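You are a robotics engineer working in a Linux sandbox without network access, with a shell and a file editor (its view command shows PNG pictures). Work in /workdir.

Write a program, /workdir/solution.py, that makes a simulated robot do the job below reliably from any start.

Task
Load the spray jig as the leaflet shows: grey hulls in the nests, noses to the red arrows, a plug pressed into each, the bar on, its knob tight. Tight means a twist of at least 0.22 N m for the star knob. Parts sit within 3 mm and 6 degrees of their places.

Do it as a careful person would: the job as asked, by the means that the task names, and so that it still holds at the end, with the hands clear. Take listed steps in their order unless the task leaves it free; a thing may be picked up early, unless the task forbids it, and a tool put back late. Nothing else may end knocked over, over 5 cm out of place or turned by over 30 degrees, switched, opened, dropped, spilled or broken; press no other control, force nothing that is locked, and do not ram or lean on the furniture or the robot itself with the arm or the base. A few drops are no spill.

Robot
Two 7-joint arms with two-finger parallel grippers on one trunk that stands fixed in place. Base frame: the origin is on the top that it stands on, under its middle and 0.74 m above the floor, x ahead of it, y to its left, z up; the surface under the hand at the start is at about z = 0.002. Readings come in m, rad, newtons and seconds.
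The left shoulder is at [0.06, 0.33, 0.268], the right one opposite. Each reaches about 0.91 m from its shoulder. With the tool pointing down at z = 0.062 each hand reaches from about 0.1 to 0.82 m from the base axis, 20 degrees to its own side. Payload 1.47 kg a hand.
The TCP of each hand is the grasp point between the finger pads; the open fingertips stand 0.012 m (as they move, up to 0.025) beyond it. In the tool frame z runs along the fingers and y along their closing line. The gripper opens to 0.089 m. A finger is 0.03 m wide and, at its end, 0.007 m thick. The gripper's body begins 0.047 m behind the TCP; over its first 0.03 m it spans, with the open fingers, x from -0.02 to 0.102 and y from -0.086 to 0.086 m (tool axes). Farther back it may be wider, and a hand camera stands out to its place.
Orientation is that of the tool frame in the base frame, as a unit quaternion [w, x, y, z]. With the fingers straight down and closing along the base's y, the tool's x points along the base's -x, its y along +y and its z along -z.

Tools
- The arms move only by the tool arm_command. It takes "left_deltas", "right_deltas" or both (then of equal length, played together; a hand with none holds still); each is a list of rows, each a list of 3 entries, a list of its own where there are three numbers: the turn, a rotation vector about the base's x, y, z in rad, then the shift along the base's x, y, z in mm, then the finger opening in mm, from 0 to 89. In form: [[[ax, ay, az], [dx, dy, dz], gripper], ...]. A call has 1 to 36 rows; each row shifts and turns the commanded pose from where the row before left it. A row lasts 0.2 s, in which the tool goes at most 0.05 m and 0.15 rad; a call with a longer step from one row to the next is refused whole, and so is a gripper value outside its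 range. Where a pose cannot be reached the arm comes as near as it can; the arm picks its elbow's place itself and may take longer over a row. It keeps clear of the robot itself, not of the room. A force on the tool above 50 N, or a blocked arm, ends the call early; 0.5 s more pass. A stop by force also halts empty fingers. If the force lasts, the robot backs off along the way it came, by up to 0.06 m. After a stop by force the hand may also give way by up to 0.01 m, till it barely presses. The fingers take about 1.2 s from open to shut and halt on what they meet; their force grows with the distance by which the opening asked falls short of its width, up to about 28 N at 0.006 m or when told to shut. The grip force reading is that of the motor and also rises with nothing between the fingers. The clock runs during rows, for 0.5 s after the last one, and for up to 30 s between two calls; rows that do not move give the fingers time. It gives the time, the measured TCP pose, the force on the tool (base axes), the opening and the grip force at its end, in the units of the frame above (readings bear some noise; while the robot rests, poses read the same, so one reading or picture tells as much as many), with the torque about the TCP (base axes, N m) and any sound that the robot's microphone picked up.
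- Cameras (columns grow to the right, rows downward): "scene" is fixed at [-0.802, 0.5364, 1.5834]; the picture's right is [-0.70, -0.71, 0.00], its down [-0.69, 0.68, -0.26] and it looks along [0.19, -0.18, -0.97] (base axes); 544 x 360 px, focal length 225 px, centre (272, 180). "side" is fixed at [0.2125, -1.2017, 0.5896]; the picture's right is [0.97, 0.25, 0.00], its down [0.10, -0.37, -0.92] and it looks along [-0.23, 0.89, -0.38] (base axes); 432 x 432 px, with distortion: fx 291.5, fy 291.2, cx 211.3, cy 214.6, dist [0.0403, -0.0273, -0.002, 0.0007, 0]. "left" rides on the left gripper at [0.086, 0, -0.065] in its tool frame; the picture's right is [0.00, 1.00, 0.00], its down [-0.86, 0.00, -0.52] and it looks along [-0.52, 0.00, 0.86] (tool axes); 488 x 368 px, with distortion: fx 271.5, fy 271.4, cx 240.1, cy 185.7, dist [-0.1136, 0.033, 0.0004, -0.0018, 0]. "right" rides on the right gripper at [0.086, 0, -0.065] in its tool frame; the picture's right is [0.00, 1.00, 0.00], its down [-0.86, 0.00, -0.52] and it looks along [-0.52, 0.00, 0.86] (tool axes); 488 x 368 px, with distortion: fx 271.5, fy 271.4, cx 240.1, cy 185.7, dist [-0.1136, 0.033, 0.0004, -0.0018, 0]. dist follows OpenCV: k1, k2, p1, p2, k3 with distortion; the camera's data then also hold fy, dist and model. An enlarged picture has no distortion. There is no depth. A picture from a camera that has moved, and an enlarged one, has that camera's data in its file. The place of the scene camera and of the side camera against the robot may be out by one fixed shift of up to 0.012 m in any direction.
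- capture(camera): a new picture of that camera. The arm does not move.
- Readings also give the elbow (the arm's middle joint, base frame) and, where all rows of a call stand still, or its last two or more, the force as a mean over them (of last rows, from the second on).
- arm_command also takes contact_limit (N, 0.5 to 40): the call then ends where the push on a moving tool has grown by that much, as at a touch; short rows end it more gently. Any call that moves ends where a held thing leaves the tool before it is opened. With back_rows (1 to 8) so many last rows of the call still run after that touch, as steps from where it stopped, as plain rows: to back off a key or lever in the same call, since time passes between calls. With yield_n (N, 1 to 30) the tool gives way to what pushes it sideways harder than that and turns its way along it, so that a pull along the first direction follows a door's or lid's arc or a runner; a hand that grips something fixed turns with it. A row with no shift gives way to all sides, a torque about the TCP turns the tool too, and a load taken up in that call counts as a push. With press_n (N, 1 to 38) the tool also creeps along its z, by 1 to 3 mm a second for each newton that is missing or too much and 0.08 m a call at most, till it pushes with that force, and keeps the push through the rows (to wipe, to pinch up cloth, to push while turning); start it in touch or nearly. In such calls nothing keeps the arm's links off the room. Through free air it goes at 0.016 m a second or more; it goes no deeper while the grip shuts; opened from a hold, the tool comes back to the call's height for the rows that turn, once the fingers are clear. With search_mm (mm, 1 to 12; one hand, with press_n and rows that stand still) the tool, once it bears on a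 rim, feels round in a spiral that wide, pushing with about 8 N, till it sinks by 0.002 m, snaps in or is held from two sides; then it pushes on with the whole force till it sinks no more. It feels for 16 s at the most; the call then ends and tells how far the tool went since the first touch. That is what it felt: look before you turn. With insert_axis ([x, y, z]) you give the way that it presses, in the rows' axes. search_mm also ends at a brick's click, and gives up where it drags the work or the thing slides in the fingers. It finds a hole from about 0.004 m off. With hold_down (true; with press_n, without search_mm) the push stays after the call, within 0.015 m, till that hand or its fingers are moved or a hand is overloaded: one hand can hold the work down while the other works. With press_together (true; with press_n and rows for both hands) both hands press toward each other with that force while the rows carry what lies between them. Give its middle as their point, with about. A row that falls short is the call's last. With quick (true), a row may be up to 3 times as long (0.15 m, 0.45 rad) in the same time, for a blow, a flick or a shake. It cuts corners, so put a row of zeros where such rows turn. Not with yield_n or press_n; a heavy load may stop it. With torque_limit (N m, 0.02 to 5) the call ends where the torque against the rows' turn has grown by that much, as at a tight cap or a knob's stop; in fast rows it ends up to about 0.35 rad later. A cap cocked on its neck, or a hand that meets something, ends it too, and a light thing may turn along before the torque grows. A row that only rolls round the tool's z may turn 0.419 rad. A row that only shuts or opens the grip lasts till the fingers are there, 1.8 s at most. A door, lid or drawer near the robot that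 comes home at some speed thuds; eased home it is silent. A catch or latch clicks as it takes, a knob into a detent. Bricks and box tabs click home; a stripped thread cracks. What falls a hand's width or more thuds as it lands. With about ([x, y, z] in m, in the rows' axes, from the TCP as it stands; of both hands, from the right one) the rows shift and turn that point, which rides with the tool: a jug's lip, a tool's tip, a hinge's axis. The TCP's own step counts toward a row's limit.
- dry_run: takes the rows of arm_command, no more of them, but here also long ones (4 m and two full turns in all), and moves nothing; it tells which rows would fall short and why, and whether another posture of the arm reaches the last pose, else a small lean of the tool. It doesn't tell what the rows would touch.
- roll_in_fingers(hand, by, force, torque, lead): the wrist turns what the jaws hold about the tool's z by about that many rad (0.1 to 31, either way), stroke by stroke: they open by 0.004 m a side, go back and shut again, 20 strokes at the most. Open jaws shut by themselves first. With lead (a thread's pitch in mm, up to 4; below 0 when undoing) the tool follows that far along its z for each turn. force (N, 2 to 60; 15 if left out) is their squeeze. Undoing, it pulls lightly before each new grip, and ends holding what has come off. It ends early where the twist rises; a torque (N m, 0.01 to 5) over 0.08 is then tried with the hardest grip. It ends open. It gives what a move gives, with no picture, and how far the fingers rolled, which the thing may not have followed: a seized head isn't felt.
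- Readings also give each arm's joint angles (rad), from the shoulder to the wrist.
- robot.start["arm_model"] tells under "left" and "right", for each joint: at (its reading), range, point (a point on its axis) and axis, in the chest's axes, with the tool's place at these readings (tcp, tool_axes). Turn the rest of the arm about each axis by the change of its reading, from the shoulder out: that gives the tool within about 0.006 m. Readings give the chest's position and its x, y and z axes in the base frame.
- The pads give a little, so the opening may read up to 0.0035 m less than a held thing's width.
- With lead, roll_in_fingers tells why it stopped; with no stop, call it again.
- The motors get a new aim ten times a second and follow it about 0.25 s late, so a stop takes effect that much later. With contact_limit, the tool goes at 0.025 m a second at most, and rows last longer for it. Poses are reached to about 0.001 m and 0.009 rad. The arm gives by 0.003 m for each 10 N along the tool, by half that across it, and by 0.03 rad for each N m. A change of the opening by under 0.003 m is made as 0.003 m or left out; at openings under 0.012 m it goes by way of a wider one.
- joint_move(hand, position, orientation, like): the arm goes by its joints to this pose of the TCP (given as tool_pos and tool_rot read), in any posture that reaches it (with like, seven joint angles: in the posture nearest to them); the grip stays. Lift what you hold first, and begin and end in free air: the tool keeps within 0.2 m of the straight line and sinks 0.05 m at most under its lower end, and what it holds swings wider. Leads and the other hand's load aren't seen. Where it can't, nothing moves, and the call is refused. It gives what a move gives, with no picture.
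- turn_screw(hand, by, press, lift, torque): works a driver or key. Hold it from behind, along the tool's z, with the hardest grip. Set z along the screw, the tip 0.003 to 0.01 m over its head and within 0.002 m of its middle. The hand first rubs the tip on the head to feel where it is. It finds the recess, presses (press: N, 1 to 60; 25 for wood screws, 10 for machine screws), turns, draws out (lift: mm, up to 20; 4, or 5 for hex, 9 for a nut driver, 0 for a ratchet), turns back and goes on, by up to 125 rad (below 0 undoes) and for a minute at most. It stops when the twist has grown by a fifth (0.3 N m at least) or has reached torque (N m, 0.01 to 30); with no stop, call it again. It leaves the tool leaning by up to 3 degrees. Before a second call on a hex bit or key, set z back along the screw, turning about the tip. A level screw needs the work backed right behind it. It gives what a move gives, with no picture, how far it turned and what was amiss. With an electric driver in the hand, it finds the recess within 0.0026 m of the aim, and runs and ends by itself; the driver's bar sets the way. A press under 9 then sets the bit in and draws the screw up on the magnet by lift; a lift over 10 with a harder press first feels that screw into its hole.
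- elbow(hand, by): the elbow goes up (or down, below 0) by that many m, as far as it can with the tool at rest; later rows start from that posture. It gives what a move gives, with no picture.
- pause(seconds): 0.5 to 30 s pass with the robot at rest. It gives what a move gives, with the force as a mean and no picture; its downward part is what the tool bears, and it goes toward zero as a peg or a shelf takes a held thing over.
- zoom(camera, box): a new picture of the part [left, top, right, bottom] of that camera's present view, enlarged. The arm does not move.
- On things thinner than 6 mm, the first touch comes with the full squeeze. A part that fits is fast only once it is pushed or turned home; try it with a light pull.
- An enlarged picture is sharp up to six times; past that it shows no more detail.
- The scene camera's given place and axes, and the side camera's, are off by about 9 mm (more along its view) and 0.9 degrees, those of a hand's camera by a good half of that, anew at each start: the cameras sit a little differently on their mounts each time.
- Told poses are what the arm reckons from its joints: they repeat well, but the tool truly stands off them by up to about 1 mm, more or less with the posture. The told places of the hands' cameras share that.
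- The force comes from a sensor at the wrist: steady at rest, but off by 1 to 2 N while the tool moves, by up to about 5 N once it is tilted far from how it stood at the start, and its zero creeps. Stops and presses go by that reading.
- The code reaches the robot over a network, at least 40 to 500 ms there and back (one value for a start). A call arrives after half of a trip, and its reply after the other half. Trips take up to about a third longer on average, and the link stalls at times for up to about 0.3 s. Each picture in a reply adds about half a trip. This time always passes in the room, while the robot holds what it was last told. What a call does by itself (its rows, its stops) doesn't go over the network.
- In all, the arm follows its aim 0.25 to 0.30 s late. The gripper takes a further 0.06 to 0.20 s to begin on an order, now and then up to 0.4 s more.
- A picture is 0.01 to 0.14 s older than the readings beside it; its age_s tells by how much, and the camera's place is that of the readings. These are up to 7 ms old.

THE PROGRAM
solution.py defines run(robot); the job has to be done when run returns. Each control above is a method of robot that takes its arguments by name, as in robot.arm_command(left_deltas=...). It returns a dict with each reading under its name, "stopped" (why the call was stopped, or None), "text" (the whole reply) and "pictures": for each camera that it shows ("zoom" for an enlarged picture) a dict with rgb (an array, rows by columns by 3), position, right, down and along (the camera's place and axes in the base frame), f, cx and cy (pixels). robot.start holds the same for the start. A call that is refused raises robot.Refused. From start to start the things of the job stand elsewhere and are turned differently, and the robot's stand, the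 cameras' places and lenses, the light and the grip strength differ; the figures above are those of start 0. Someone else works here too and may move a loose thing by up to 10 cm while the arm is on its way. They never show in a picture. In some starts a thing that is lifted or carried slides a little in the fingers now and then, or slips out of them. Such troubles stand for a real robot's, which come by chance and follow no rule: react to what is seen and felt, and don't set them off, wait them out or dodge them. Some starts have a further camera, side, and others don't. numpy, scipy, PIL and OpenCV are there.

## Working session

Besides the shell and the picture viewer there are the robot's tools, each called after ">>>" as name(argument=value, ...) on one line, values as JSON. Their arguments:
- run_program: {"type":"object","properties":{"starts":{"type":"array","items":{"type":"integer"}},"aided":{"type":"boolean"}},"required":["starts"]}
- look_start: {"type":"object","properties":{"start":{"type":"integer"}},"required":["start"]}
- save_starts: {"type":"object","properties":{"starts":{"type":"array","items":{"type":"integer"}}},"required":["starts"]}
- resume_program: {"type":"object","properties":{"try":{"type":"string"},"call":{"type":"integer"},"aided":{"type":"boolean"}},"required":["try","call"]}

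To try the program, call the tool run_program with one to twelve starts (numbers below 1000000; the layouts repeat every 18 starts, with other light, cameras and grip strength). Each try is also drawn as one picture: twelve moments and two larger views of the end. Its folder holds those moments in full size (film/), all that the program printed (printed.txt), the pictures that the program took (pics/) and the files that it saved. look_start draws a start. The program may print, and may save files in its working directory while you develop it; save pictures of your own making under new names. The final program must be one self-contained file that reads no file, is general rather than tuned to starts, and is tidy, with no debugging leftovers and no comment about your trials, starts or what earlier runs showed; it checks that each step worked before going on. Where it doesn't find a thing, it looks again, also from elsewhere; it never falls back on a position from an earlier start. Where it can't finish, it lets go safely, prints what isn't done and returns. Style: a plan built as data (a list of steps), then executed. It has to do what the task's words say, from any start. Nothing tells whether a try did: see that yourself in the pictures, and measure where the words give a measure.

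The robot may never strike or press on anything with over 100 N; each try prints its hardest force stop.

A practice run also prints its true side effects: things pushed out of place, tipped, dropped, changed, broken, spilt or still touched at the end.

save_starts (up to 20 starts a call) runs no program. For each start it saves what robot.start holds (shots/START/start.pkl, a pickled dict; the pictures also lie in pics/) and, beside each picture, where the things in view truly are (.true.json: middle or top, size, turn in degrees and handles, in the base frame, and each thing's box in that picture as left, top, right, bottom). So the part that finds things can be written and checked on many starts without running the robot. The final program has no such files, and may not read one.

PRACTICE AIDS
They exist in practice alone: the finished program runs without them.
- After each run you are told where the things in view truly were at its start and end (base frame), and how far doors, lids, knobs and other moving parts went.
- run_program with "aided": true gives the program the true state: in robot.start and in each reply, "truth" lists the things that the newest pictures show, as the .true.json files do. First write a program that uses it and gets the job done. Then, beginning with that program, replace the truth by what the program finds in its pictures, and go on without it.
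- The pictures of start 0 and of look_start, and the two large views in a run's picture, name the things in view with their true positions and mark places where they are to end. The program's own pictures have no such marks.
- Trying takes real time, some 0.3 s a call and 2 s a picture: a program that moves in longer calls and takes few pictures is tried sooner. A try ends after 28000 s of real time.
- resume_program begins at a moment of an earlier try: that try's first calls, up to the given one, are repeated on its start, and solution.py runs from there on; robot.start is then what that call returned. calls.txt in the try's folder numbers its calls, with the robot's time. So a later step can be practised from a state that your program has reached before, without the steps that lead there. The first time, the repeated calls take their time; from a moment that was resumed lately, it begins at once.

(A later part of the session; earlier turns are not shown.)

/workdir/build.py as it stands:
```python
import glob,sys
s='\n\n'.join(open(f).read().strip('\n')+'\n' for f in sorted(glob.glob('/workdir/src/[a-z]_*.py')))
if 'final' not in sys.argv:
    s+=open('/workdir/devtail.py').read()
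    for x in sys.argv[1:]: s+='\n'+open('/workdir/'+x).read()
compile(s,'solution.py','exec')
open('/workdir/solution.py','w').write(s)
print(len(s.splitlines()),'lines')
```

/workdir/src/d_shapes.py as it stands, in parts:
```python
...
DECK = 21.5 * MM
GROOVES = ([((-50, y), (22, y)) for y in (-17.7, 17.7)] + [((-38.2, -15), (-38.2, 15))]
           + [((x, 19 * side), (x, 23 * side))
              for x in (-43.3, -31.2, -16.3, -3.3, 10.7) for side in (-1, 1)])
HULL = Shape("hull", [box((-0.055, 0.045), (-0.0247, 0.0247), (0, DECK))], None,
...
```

```bash
cd /workdir && cat src/h_job.py
```

```text
# ---------------------------------------------------------------- the job

def calibrate(sightings, camera, jig):
    """Correct the camera's mount and the jig's pose by the arrows seen: (view, pixel, arrow)."""
    def corrected(state):
        return (camera @ frame(state[3:6], turn(*state[:3])),
                frame(jig[:3, 3] + state[6:9], turn(z=state[9]) @ jig[:3, :3]))

    def misses(state):
        mount, pose = corrected(state)
        rows = []
        for view, pixel, arrow in sightings:
            view.remount(mount)
            place = carry(pose, arrow)
            rows.append((view.cast(pixel, place[2])[0] - place)[:2] / (0.3 * MM))
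        return np.r_[np.ravel(rows), state / ([0.015] * 3 + [0.008] * 3 + [1, 1, 1 * MM, 1])]

    result = least_squares(misses, np.zeros(10), loss="soft_l1", x_scale=0.01)
    if np.median(abs(result.fun[:-10])) > 2:
        raise Trouble("the views of the arrows don't agree")
    return corrected(result.x)


class Job:
    def __init__(self, robot):
        self.robot = robot
        self.arms = [Arm(robot, "left"), Arm(robot, "right")]
        self.arm = None         # the one at work; the other is parked
        self.loose = []         # (shape, pose) of the parts about the one that was last found
        self.seated = {}        # step -> (shape, pose) of the parts in the jig

    # ------------------------------------------------------------ arms and views

    def use(self, arm):
        self.arm = arm
        for other in self.arms:
            if other is not arm:
                other.park()
        return arm

    def by_distance(self, spot):
        return sorted(self.arms, key=lambda arm: apart(arm.shoulder, spot) - 0.1 * (arm is self.arm))

    def blocks(self, arm, but=None):
        parts = self.loose + list(self.seated.values())
        return fixtures(arm.jig) + [block_of(shape, pose) for shape, pose in parts if pose is not but]

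    def overlook(self, arm, spot, distance=0.3):
        """Take a picture of a spot from above."""
        poses = [arm.outlook(spot, distance, swing * DEG, lean * DEG)
                 for lean in (23, 5, -15) for swing in (0, 60, -60)]
        if arm.jig is not None:
            poses = [pose for pose in poses if not crowding(pose, arm.opening, fixtures(arm.jig))]
        self.use(arm).go(poses)
        return arm.look()

    # ------------------------------------------------------------ the jig

    def find_jig(self, arm):
        known = [other.jig[:3, 3] for other in self.arms if other.jig is not None]
        for spot in known + [np.array([x, y, 0]) for x in (0.3, 0.2, 0.4) for y in (0.05, -0.15, 0.25)]:
            view = self.overlook(arm, spot, 0.38)
            if spot_jig(view):
                return view
        raise Trouble("the jig's arrows are nowhere to be seen")

    def learn_jig(self, name):
        """Look at the arrows from several sides, for the jig's pose and the camera's mount."""
        arm = next(arm for arm in self.arms if arm.name == name)
        views = [self.find_jig(arm)]
        jig, _ = spot_jig(views[0])
        for y, swing, lean, distance in ((0.08, -90, 15, 0.24), (0, 0, 0, 0.2), (-0.08, 90, 15, 0.24)):
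            spot = carry(jig, (0.053, y * arm.side, PLATE))
            arm.go([arm.outlook(spot, distance, swing * share * DEG, lean * DEG) for share in (1, 0.6)])
            views.append(arm.look())
        sightings = []
        for view in views:
            for seen in spot_arrows(view):
                gaps = np.linalg.norm(carry(jig, ARROWS) - seen, axis=1)
                if gaps.min() < 0.025:
                    sightings.append((view, view.project(seen), ARROWS[gaps.argmin()]))
        if len(sightings) < 10:
            raise Trouble("too few of the arrows were seen")
        arm.camera, arm.jig = calibrate(sightings, arm.camera, jig)

    # ------------------------------------------------------------ finding and picking up

    def is_loose(self, arm, shape, pose):
        """False for what is in its place already, and for the pictures on the leaflet."""
        x, y, _ = carry(np.linalg.inv(arm.jig), pose[:3, 3])
        printed = x < LEAFLET - 0.015 and abs(y) < 0.29 or x < LEAFLET - 0.12
        return not printed and not any(shape is other and apart(pose[:3, 3], seat[:3, 3]) < 0.02
                                       for other, seat in self.seated.values())

    def search(self, shape, near):
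        """Look about, nearest places first, for a loose part: its pose and the view of it."""
        spots = [carry(self.arms[0].jig, (x, y, 0)) for x, y in LOOKOUTS]
        for spot in sorted(spots, key=lambda spot: apart(spot, near)):
            arm = self.by_distance(spot)[0]
            view = self.overlook(arm, spot, 0.34)
            self.loose = [(kind, pose) for kind in SPOTTERS for pose in sight(kind, view)
                          if self.is_loose(arm, kind, pose)]
            found = [pose for kind, pose in self.loose if kind is shape]
            if found:
                return min(found, key=lambda pose: apart(pose[:3, 3], near)), view
        raise Trouble(f"no loose {shape.name} is to be seen")

    def placings(self, arm, shape, grip, seat):
        """(cost, tool pose) for the ways to bring a part so gripped to a pose, best first."""
        tools = [pose @ np.linalg.inv(grip) for pose in alike(shape, seat)]
        opening, blocks = HOLDS[shape].width + 0.01, self.blocks(arm)
        return sorted(((strain(arm, tool) + crowding(tool, opening, blocks), tool) for tool in tools),
                      key=lambda option: option[0])

    def approach(self, shape, part, seat, own):
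        """Choose the arm and the grasp for a part, and bring the open hand above it."""
        hold = HOLDS[shape]
        options = []
        for arm, tool in product(self.arms, grasps(shape, part)):
            cost = strain(arm, tool) + crowding(tool, hold.width + hold.play, self.blocks(arm, own))
            if cost < 12:
                onward = self.placings(arm, shape, np.linalg.inv(tool) @ part, arm.jig @ seat)[0][0]
                options.append((cost + min(onward, 4) + 0.3 * (arm is not self.arm), arm, tool))
        for _, arm, tool in sorted(options, key=lambda option: option[0])[:40]:
            route = self.use(arm).route(arm.aloft(tool))
            if arm.reaches(route + [tool]):
                arm.asked = hold.width + hold.play
                arm.follow(route)
                return arm, np.linalg.inv(part) @ tool
        raise Trouble(f"the {shape.name} is out of reach")

    def pick(self, shape, seat, near):
        """Find a part, take it and lift it. It is looked at anew each time the hand has moved."""
        own, far = self.search(shape, near)
        part = own
        for _ in range(3):
            arm, grasp = self.approach(shape, part, seat, own)
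            close = arm.look()
            found = [pose for pose in sight(shape, close) if self.is_loose(arm, shape, pose)]
            if not found:
                raise Trouble(f"the {shape.name} is no longer there")
            seen = min(found, key=lambda pose: apart(pose[:3, 3], part[:3, 3]))
            seen = min(alike(shape, seen), key=lambda pose: angle_between(pose, part))
            stayed = apart(seen[:3, 3], part[:3, 3]) < 8 * MM and angle_between(seen, part) < 0.3
            part = seen
            if stayed:
                break
            far = close
        else:
            raise Trouble(f"the {shape.name} keeps moving")
        part = fit(shape, part, [far, close], lying(shape))
        arm.follow([raised(part @ grasp, 0.035)])
        if arm.feel(part @ grasp, 6)["stopped"]:
            raise Trouble(f"the fingers met something beside the {shape.name}")
        last = arm.look()
        if agreement(shape, fit(shape, part, [last], lying(shape)), last) < 0.5:
            raise Trouble(f"the {shape.name} is not between the fingers")
        part = fit(shape, part, [close, last], lying(shape))
        arm.set_fingers(0)
        if abs(arm.opening - HOLDS[shape].width) > 5 * MM:
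            raise Trouble(f"the fingers did not shut on the {shape.name}")
        self.loose = [(kind, pose) for kind, pose in self.loose if pose is not own]
        arm.held, arm.grip = shape, np.linalg.inv(arm.tool) @ part
        arm.grip[1, 3] = 0
        arm.follow([arm.aloft(arm.tool)])
        self.regard(arm)
        return arm

    def regard(self, arm):
        """See how the part sits in the fingers."""
        shape, view = arm.held, arm.look()
        slack = (5 * MM, 2 * MM, 3 * MM, 0.005, 0.15, 0.03 * bool(shape.period))
        pose = fit(shape, arm.tool @ arm.grip, [view], slack, arm.tool[:3, :3])
        if agreement(shape, pose, view) < 0.6:
            raise Trouble(f"the {shape.name} is not in the fingers as it was")
        arm.grip = np.linalg.inv(arm.tool) @ pose

    # ------------------------------------------------------------ putting down

    def release(self, arm):
        arm.set_fingers(min(WIDE, arm.opening + 0.011))
        arm.held = None
        arm.follow([arm.aloft(arm.tool)])

    def bring(self, arm, poses, limit):
        """Carry the held part above the first of these poses that can be reached; return it."""
        for pose in poses:
            for cost, tool in self.placings(arm, arm.held, arm.grip, pose)[:4]:
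                route = arm.route(arm.aloft(tool))
                if cost < limit and arm.reaches(route + [tool]):
                    arm.follow(route)
                    return tool @ arm.grip
        return None

    def lower(self, arm, pose, free):
        """Lower the held part onto a pose, by feel from `free` above it; how far short it stops."""
        self.regard(arm)
        arm.follow([raised(pose, free) @ np.linalg.inv(arm.grip)])
        reply = arm.feel(raised(pose, -4 * MM) @ np.linalg.inv(arm.grip), 4, 2 * MM)
        return (arm.tool @ arm.grip - pose)[2, 3]

    def put_aside(self, arm):
        """Set the held part down where it is easy to take it anew; return that place."""
        spots = [arm.jig @ frame((x, y, 0.002)) for x in (0.115, 0.14) for y in np.arange(-4, 5) * 0.04]
        blocks = self.blocks(arm)
        spots = [spot for spot in spots if clearance(carry(spot, ring(0.04, 0.005)), blocks) > 0]
        spots.sort(key=lambda spot: abs(apart(spot[:3, 3], arm.shoulder) - 0.35))
        pose = self.bring(arm, spots, 8)
        if pose is None:
            raise Trouble(f"there is no room to set the {arm.held.name} down")
        self.lower(arm, pose, 8 * MM)
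        self.release(arm)
        return pose[:3, 3]

    def load(self, shape, seat, near, free):
        """Fetch a part and set it on its seat in the jig; return the arm, still holding it."""
        near = carry(self.arms[0].jig, near)
        for _ in range(3):
            arm = self.pick(shape, seat, near)
            upright = shape is not KNOB or tilt(arm.grip) > 175 * DEG
            pose = self.bring(arm, [arm.jig @ seat], 5) if upright else None
            if pose is not None:
                short = self.lower(arm, pose, free)
                if short > 3 * MM:
                    raise Trouble(f"the {shape.name} does not go onto its seat")
                return arm
            near = self.put_aside(arm)
        raise Trouble(f"no grasp brings the {shape.name} to its seat")

    def inspect(self, arm, shape, seat):
        """Check in a picture from above that a part is on its seat."""
        seat = arm.jig @ seat
        view = arm.look()
        slack = (5 * MM, 5 * MM, 0, 0, 0, 0.1 * bool(shape.period))
        pose = max((fit(shape, guess, [view], slack) for guess in alike(shape, seat)[:1]),
                   key=lambda pose: agreement(shape, pose, view))
        if agreement(shape, pose, view) < 0.6 or apart(pose[:3, 3], seat[:3, 3]) > 2 * MM:
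            raise Trouble(f"the {shape.name} is not on its seat")
        return pose

    # ------------------------------------------------------------ the steps

    def nest_hull(self, y):
        seat = frame((0, y, PLATE))
        arm = self.load(HULL, seat, (-0.05, np.sign(y) * 0.35, 0), 8 * MM)
        self.release(arm)
        self.seated[HULL, y] = HULL, self.inspect(arm, HULL, seat)

    def press_plug(self, y):
        seat = frame((0, y, 0.0242))
        arm = self.load(PLUG, raised(seat, 1.4 * MM), (0.05, np.sign(y) * 0.35, 0), 10 * MM)
        self.release(arm)
        top = carry(arm.jig @ seat, (0, 0, 0.018 + fingertip(0)))
        tool = stance(top, arm.easy_yaw(top))
        arm.asked = 0
        arm.go([raised(tool, 0.04)])
        arm.follow([raised(tool, 6 * MM)])
        reply = arm.feel(raised(tool, -10 * MM), 22, 1 * MM)
        arm.asked = 0.05
        arm.asked = 0
        arm.follow([raised(tool, 0.03)])
        arm.asked = 0.06
        arm.follow([arm.aloft(tool)])
        self.seated[PLUG, y] = PLUG, self.inspect(arm, PLUG, seat)

    def lay_bar(self):
        seat = frame((0, 0, 0.043), turn(z=np.pi / 2))
        arm = self.load(BAR, seat, (-0.13, 0, 0), 26 * MM)
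        self.release(arm)
        self.seated[BAR] = BAR, self.inspect(arm, BAR, seat)

    def screw_knob(self):
        arm = self.load(KNOB, frame((0, 0, 0.062)), (0.15, 0, 0), 7 * MM)
        arm.held = None
        for _ in range(3):
            reply = arm.read(self.robot.roll_in_fingers(hand=arm.name, by=25, force=15, torque=0.32, lead=1.25))
            if reply["stopped"]:
                break
        arm.asked = arm.opening
        arm.follow([arm.aloft(arm.tool)])

    def clear_hands(self):
        for arm in self.arms:
            arm.park()

    def recover(self):
        for arm in self.arms:
            if arm.held:
                self.put_aside(arm)
            arm.set_fingers(min(WIDE, max(arm.opening + 0.011, arm.asked)))
            arm.follow([arm.aloft(arm.tool)])


Step = namedtuple("Step", "goal action arguments")
PLAN = ([Step(f"jig located with the {name} camera", Job.learn_jig, (name,)) for name in ("left", "right")]
        + [Step(f"hull in nest {n}", Job.nest_hull, (y,)) for n, y in enumerate(NESTS[::-1], 1)]
        + [Step(f"plug in hull {n}", Job.press_plug, (y,)) for n, y in enumerate(NESTS, 1)]
        + [Step("bar on its posts", Job.lay_bar, ()),
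           Step("knob tight", Job.screw_knob, ()),
           Step("hands clear", Job.clear_hands, ())])


def run(robot):
    job = Job(robot)
    for index, step in enumerate(PLAN):
        for _ in range(3):
            try:
                step.action(job, *step.arguments)
                print("done:", step.goal)
                break
            except Trouble as trouble:
                print(f"{step.goal}: {trouble}")
                job.recover()
        else:
            print("Not done:", "; ".join(step.goal for step in PLAN[index:]))
            return
```

```bash
cd /workdir && grep -h CAL runs/015_*/printed.txt; ls runs/015_start0; cat x2.py; cat shots/0/pics/000_scene.true.json 2>/dev/null | head -80; ls shots/0 shots/0/pics
```

```text
      CAL [ 85.7  -2.1 -61.6] [-1.4  0.7  7.7] [314.7 59.7 -0.0] yaw 179.7 up(0.0,0.0,1.00) res [0.2 0.1 0.1 0.1 0.2 0.1 0.  0.1 0.1 0.1 0.2 0.1 0.1 0.2]
      CAL [ 82.7   1.3 -64. ] [-1.6  2.5  8.4] [314.5 59.0 -0.8] yaw 179.8 up(0.0,0.0,1.00) res [0.3 0.2 0.1 0.3 0.4 0.1 0.2 0.3 0.4 0.2 0.1 0.3 0.1 0.1]
      CAL [ 83.7   3.  -60.1] [-10.3   1.9  -6.4] [365.0 10.0 0.1] yaw -180.0 up(0.0,0.0,1.00) res [0.1 0.1 0.  0.  0.2 0.1 0.1 0.1 0.  0.  0.1 0.2 0.1 0.1]
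      CAL [ 82.1  -1.5 -61.7] [ 2.   1.5 -0.4] [364.4 10.3 0.3] yaw 180.0 up(0.0,0.0,1.00) res [0.2 0.2 0.1 0.2 0.2 0.1 0.  0.1 0.1 0.2 0.2 0.3 0.1 0.2]
      CAL [ 86.5   3.8 -73.9] [-7.6 -1.2  3.7] [363.8 -40.1 0.7] yaw -179.9 up(0.0,0.0,1.00) res [0.1 0.1 0.1 0.1 0.1 0.1 0.1 0.1 0.  0.1 0.2 0.2 0.  0.1]
      CAL [ 88.8   1.5 -66.6] [ 0.7 -4.5  0.3] [365.4 -40.5 -0.8] yaw 180.0 up(0.0,0.0,1.00) res [0.  0.  0.1 0.  0.1 0.1 0.1 0.2 0.  0.1 0.1 0.  0.2]
      CAL [ 91.2   0.4 -76.1] [ 3.3 -1.3  9.6] [364.6 10.0 -0.2] yaw -180.0 up(0.0,0.0,1.00) res [0.1 0.1 0.1 0.  0.1 0.  0.  0.1 0.1 0.1 0.3 0.1 0.  0.1]
      CAL [ 81.5   3.7 -58.3] [1.8 7.2 5.6] [365.2 10.1 -0.0] yaw 179.8 up(0.0,0.0,1.00) res [0.  0.1 0.1 0.1 0.1 0.1 0.1 0.1 0.1 0.2 0.1 0.  0.2]
calls.txt
film
film.png
log.pkl
pics
printed.txt
solution.py
def _run(robot):
    job=Job(robot)
    job.learn_jig("left"); job.learn_jig("right")
    for y in (0.046,):
        seat=frame((0,y,PLATE))
        arm=job.pick(HULL,seat,carry(job.arms[0].jig,(-0.05,np.sign(y)*0.35,0)))
        pose=job.bring(arm,[arm.jig@seat],5)
        job.regard(arm)
        G=np.linalg.inv(arm.grip)
        def rel(): return (np.linalg.inv(pose)@arm.tool@arm.grip)[:3,3].round(4)*1000
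        def at(x,y,z,a): return pose@frame(np.array([x,y,z])*MM,turn(z=a*DEG))@G
        for yy,a,w in ((1.5,0,3),(-1.5,0,3),(2.5,0,4),(-2.5,0,6),(1.5,1,4),(0,1.5,4),(0,0,4)):
            arm.follow([at(0,yy,8,a)]); arm.feel(at(0,yy,-3,a),3,2*MM); print('PROBE',arm.name,yy,a,w,rel(),_ST['t'])
            r=arm.command(arm.rest(3),press_n=8,search_mm=w); arm.aim=arm.tool
            print('PROBE  ->',rel(),_ST['t'],r[arm.name+'_contact_force'],r['stopped'],[l for l in r['text'].splitlines() if not l.startswith(('left','right','chest','time'))])
            arm.follow([raised(arm.tool,0.008)])
        job.regard(arm)
        for yy in (1.5,-1.5,0):
            arm.follow([at(0,yy,8,0)]); arm.feel(at(0,yy,-3,0),3,2*MM); print('PROBE wiggle',yy,rel(),_ST['t'])
            rows=[[[0,0,0],[0,d*0.5,0],0] for d in [0,0]+[1]*3+[-1]*6+[1]*3+[0,0]]
            r=arm.command(rows,press_n=3); print('PROBE  ->',rel(),_ST['t'],r[arm.name+'_contact_force'],r['stopped'])
            if yy: arm.follow([raised(arm.tool,0.008)])
        job.release(arm)
        job.seated[HULL,y]=HULL,job.inspect(arm,HULL,seat)
{"time_s": 0.0, "things": [{"name": "primed hull", "centre": [0.313, 0.486, 0.017], "size": [0.05, 0.104, 0.022], "yaw": -70.0, "tilt": 0, "foot_top_z": [0.006, 0.028], "box": [177, 129, 187, 135]}, {"name": "primed hull", "centre": [0.338, 0.408, 0.017], "size": [0.05, 0.104, 0.022], "yaw": -75.0, "tilt": 0, "foot_top_z": [0.006, 0.028]}, {"name": "primed hull", "centre": [0.456, -0.237, 0.017], "size": [0.05, 0.104, 0.022], "yaw": 100.0, "tilt": 0, "foot_top_z": [0.006, 0.028], "box": [232, 61, 245, 71]}, {"name": "primed hull", "centre": [0.468, -0.318, 0.017], "size": [0.05, 0.104, 0.022], "yaw": -84.0, "tilt": 0, "foot_top_z": [0.006, 0.028], "box": [238, 54, 250, 64]}, {"name":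 "clamp bar", "centre": [0.438, 0.065, 0.008], "size": [0.36, 0.02, 0.012], "yaw": -96.0, "tilt": 0, "foot_top_z": [0.002, 0.014], "box": [193, 77, 231, 102]}, {"name": "masking plug", "centre": [0.224, 0.372, 0.015], "size": [0.026, 0.026, 0.018], "yaw": -72.0, "tilt": 0, "foot_top_z": [0.006, 0.024]}, {"name": "masking plug", "centre": [0.338, -0.254, 0.015], "size": [0.026, 0.026, 0.018], "yaw": -82.0, "tilt": 0, "foot_top_z": [0.006, 0.024]}, {"name": "masking plug", "centre": [0.349, -0.335, 0.015], "size": [0.026, 0.026, 0.018], "yaw": -82.0, "tilt": 0, "foot_top_z": [0.006, 0.024]}, {"name": "star knob", "centre": [0.158, -0.115, 0.011], "size": [0.037, 0.032, 0.021], "yaw": 157.0, "tilt": 0, "foot_top_z": [0.0, 0.021]}, {"name": "blue kitting tray", "centre": [0.283, 0.434, 0.007], "size": [0.19, 0.26, 0.011], "yaw": -72.0, "tilt": 0, "foot_top_z": [0.002, 0.013], "box": [169, 127, 205, 146]}, {"name": "leaflet", "centre": [0.599, 0.06, 0.133], "size": [0.42, 0.193, 0.265], "yaw": -91.0, "tilt": 0, "foot_top_z": [0.0, 0.265], "box": [173, 33, 227, 99]}]}shots/0:
pics
start.pkl

shots/0/pics:
000_left.json
000_left.png
000_left.true.json
000_right.json
000_right.png
000_right.true.json
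000_scene.json
000_scene.png
000_scene.true.json
000_side.json
000_side.png
000_side.true.json
```

View /workdir/start0/pics/000_scene.png

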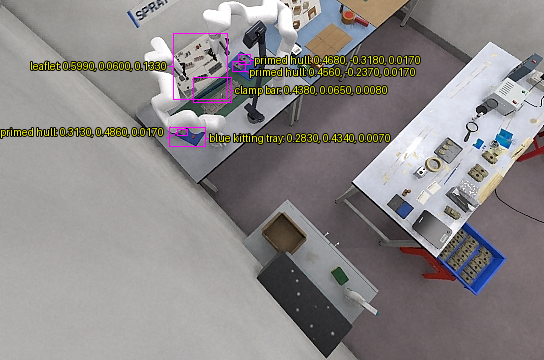

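```bash
cd /workdir && sed -i 's/for y in (-17.7, 17.7)/for y in (-18, 18)/; s/(-43.3, -31.2, -16.3, -3.3, 10.7)/(-43, -31.2, -16.3, -3.3, 10.5)/' src/d_shapes.py && python3 build.py && cat t_m.py && nproc
```

```text
1097 lines
exec(open('vt.py').read())
# residuals of the hull's marks with z fixed at the known floor
import collections
acc=collections.defaultdict(list)
for run in ('014_start0','014_start3','014_start8'):
    for i,p in enumerate(LOG(run)):
        if not p['tag'].startswith(('look<pick','look<inspect')): continue
        v=mkview(p); z=0.010 if 'inspect' in p['tag'] else 0.006
        z+=p['jig'][2,3]
        for pose in sight(HULL,v):
            if apart(pose[:3,3],v.tool[:3,3])>0.04: continue
            pose[2,3]=z; pose=fit(HULL,pose,[v],(5*MM,5*MM,0,0,0,0.1))
            free=fit(HULL,pose,[v],(5*MM,5*MM,5*MM,0,0,0.1))
            o=[]
            for e in edges_in_view(HULL,pose,v):
                P,N,off,f=measure(HULL,e,v,1.5*MM); L=carry(np.linalg.inv(pose),P); n=N@pose[:3,:3]
                if e.kind=='hole': o.append(('hole',np.median(off[f])))
                else:
                    for name,m in (('y+',abs(L[:,1]-.0177)<1e-4),('y-',abs(L[:,1]+.0177)<1e-4)): o.append((name,np.median((off/n[:,1])[m&f])))
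                    for x in (-38.2,-43.3,-31.2,-16.3,-3.3,10.7):
                        m=(abs(L[:,0]-x*MM)<1e-5)&(abs(n[:,0])>0.3)&f
                        o.append((x,np.median((off/n[:,0])[m]) if m.sum()>2 else np.nan))
            print(run,i,p['tag'][5:12],'eye',(carry(np.linalg.inv(pose),v.eye)*1000).round(0),'dz %.1f'%((free-pose)[2,3]*1000),' '.join(f'{a}:{b*1000:.2f}' for a,b in o))
2
```

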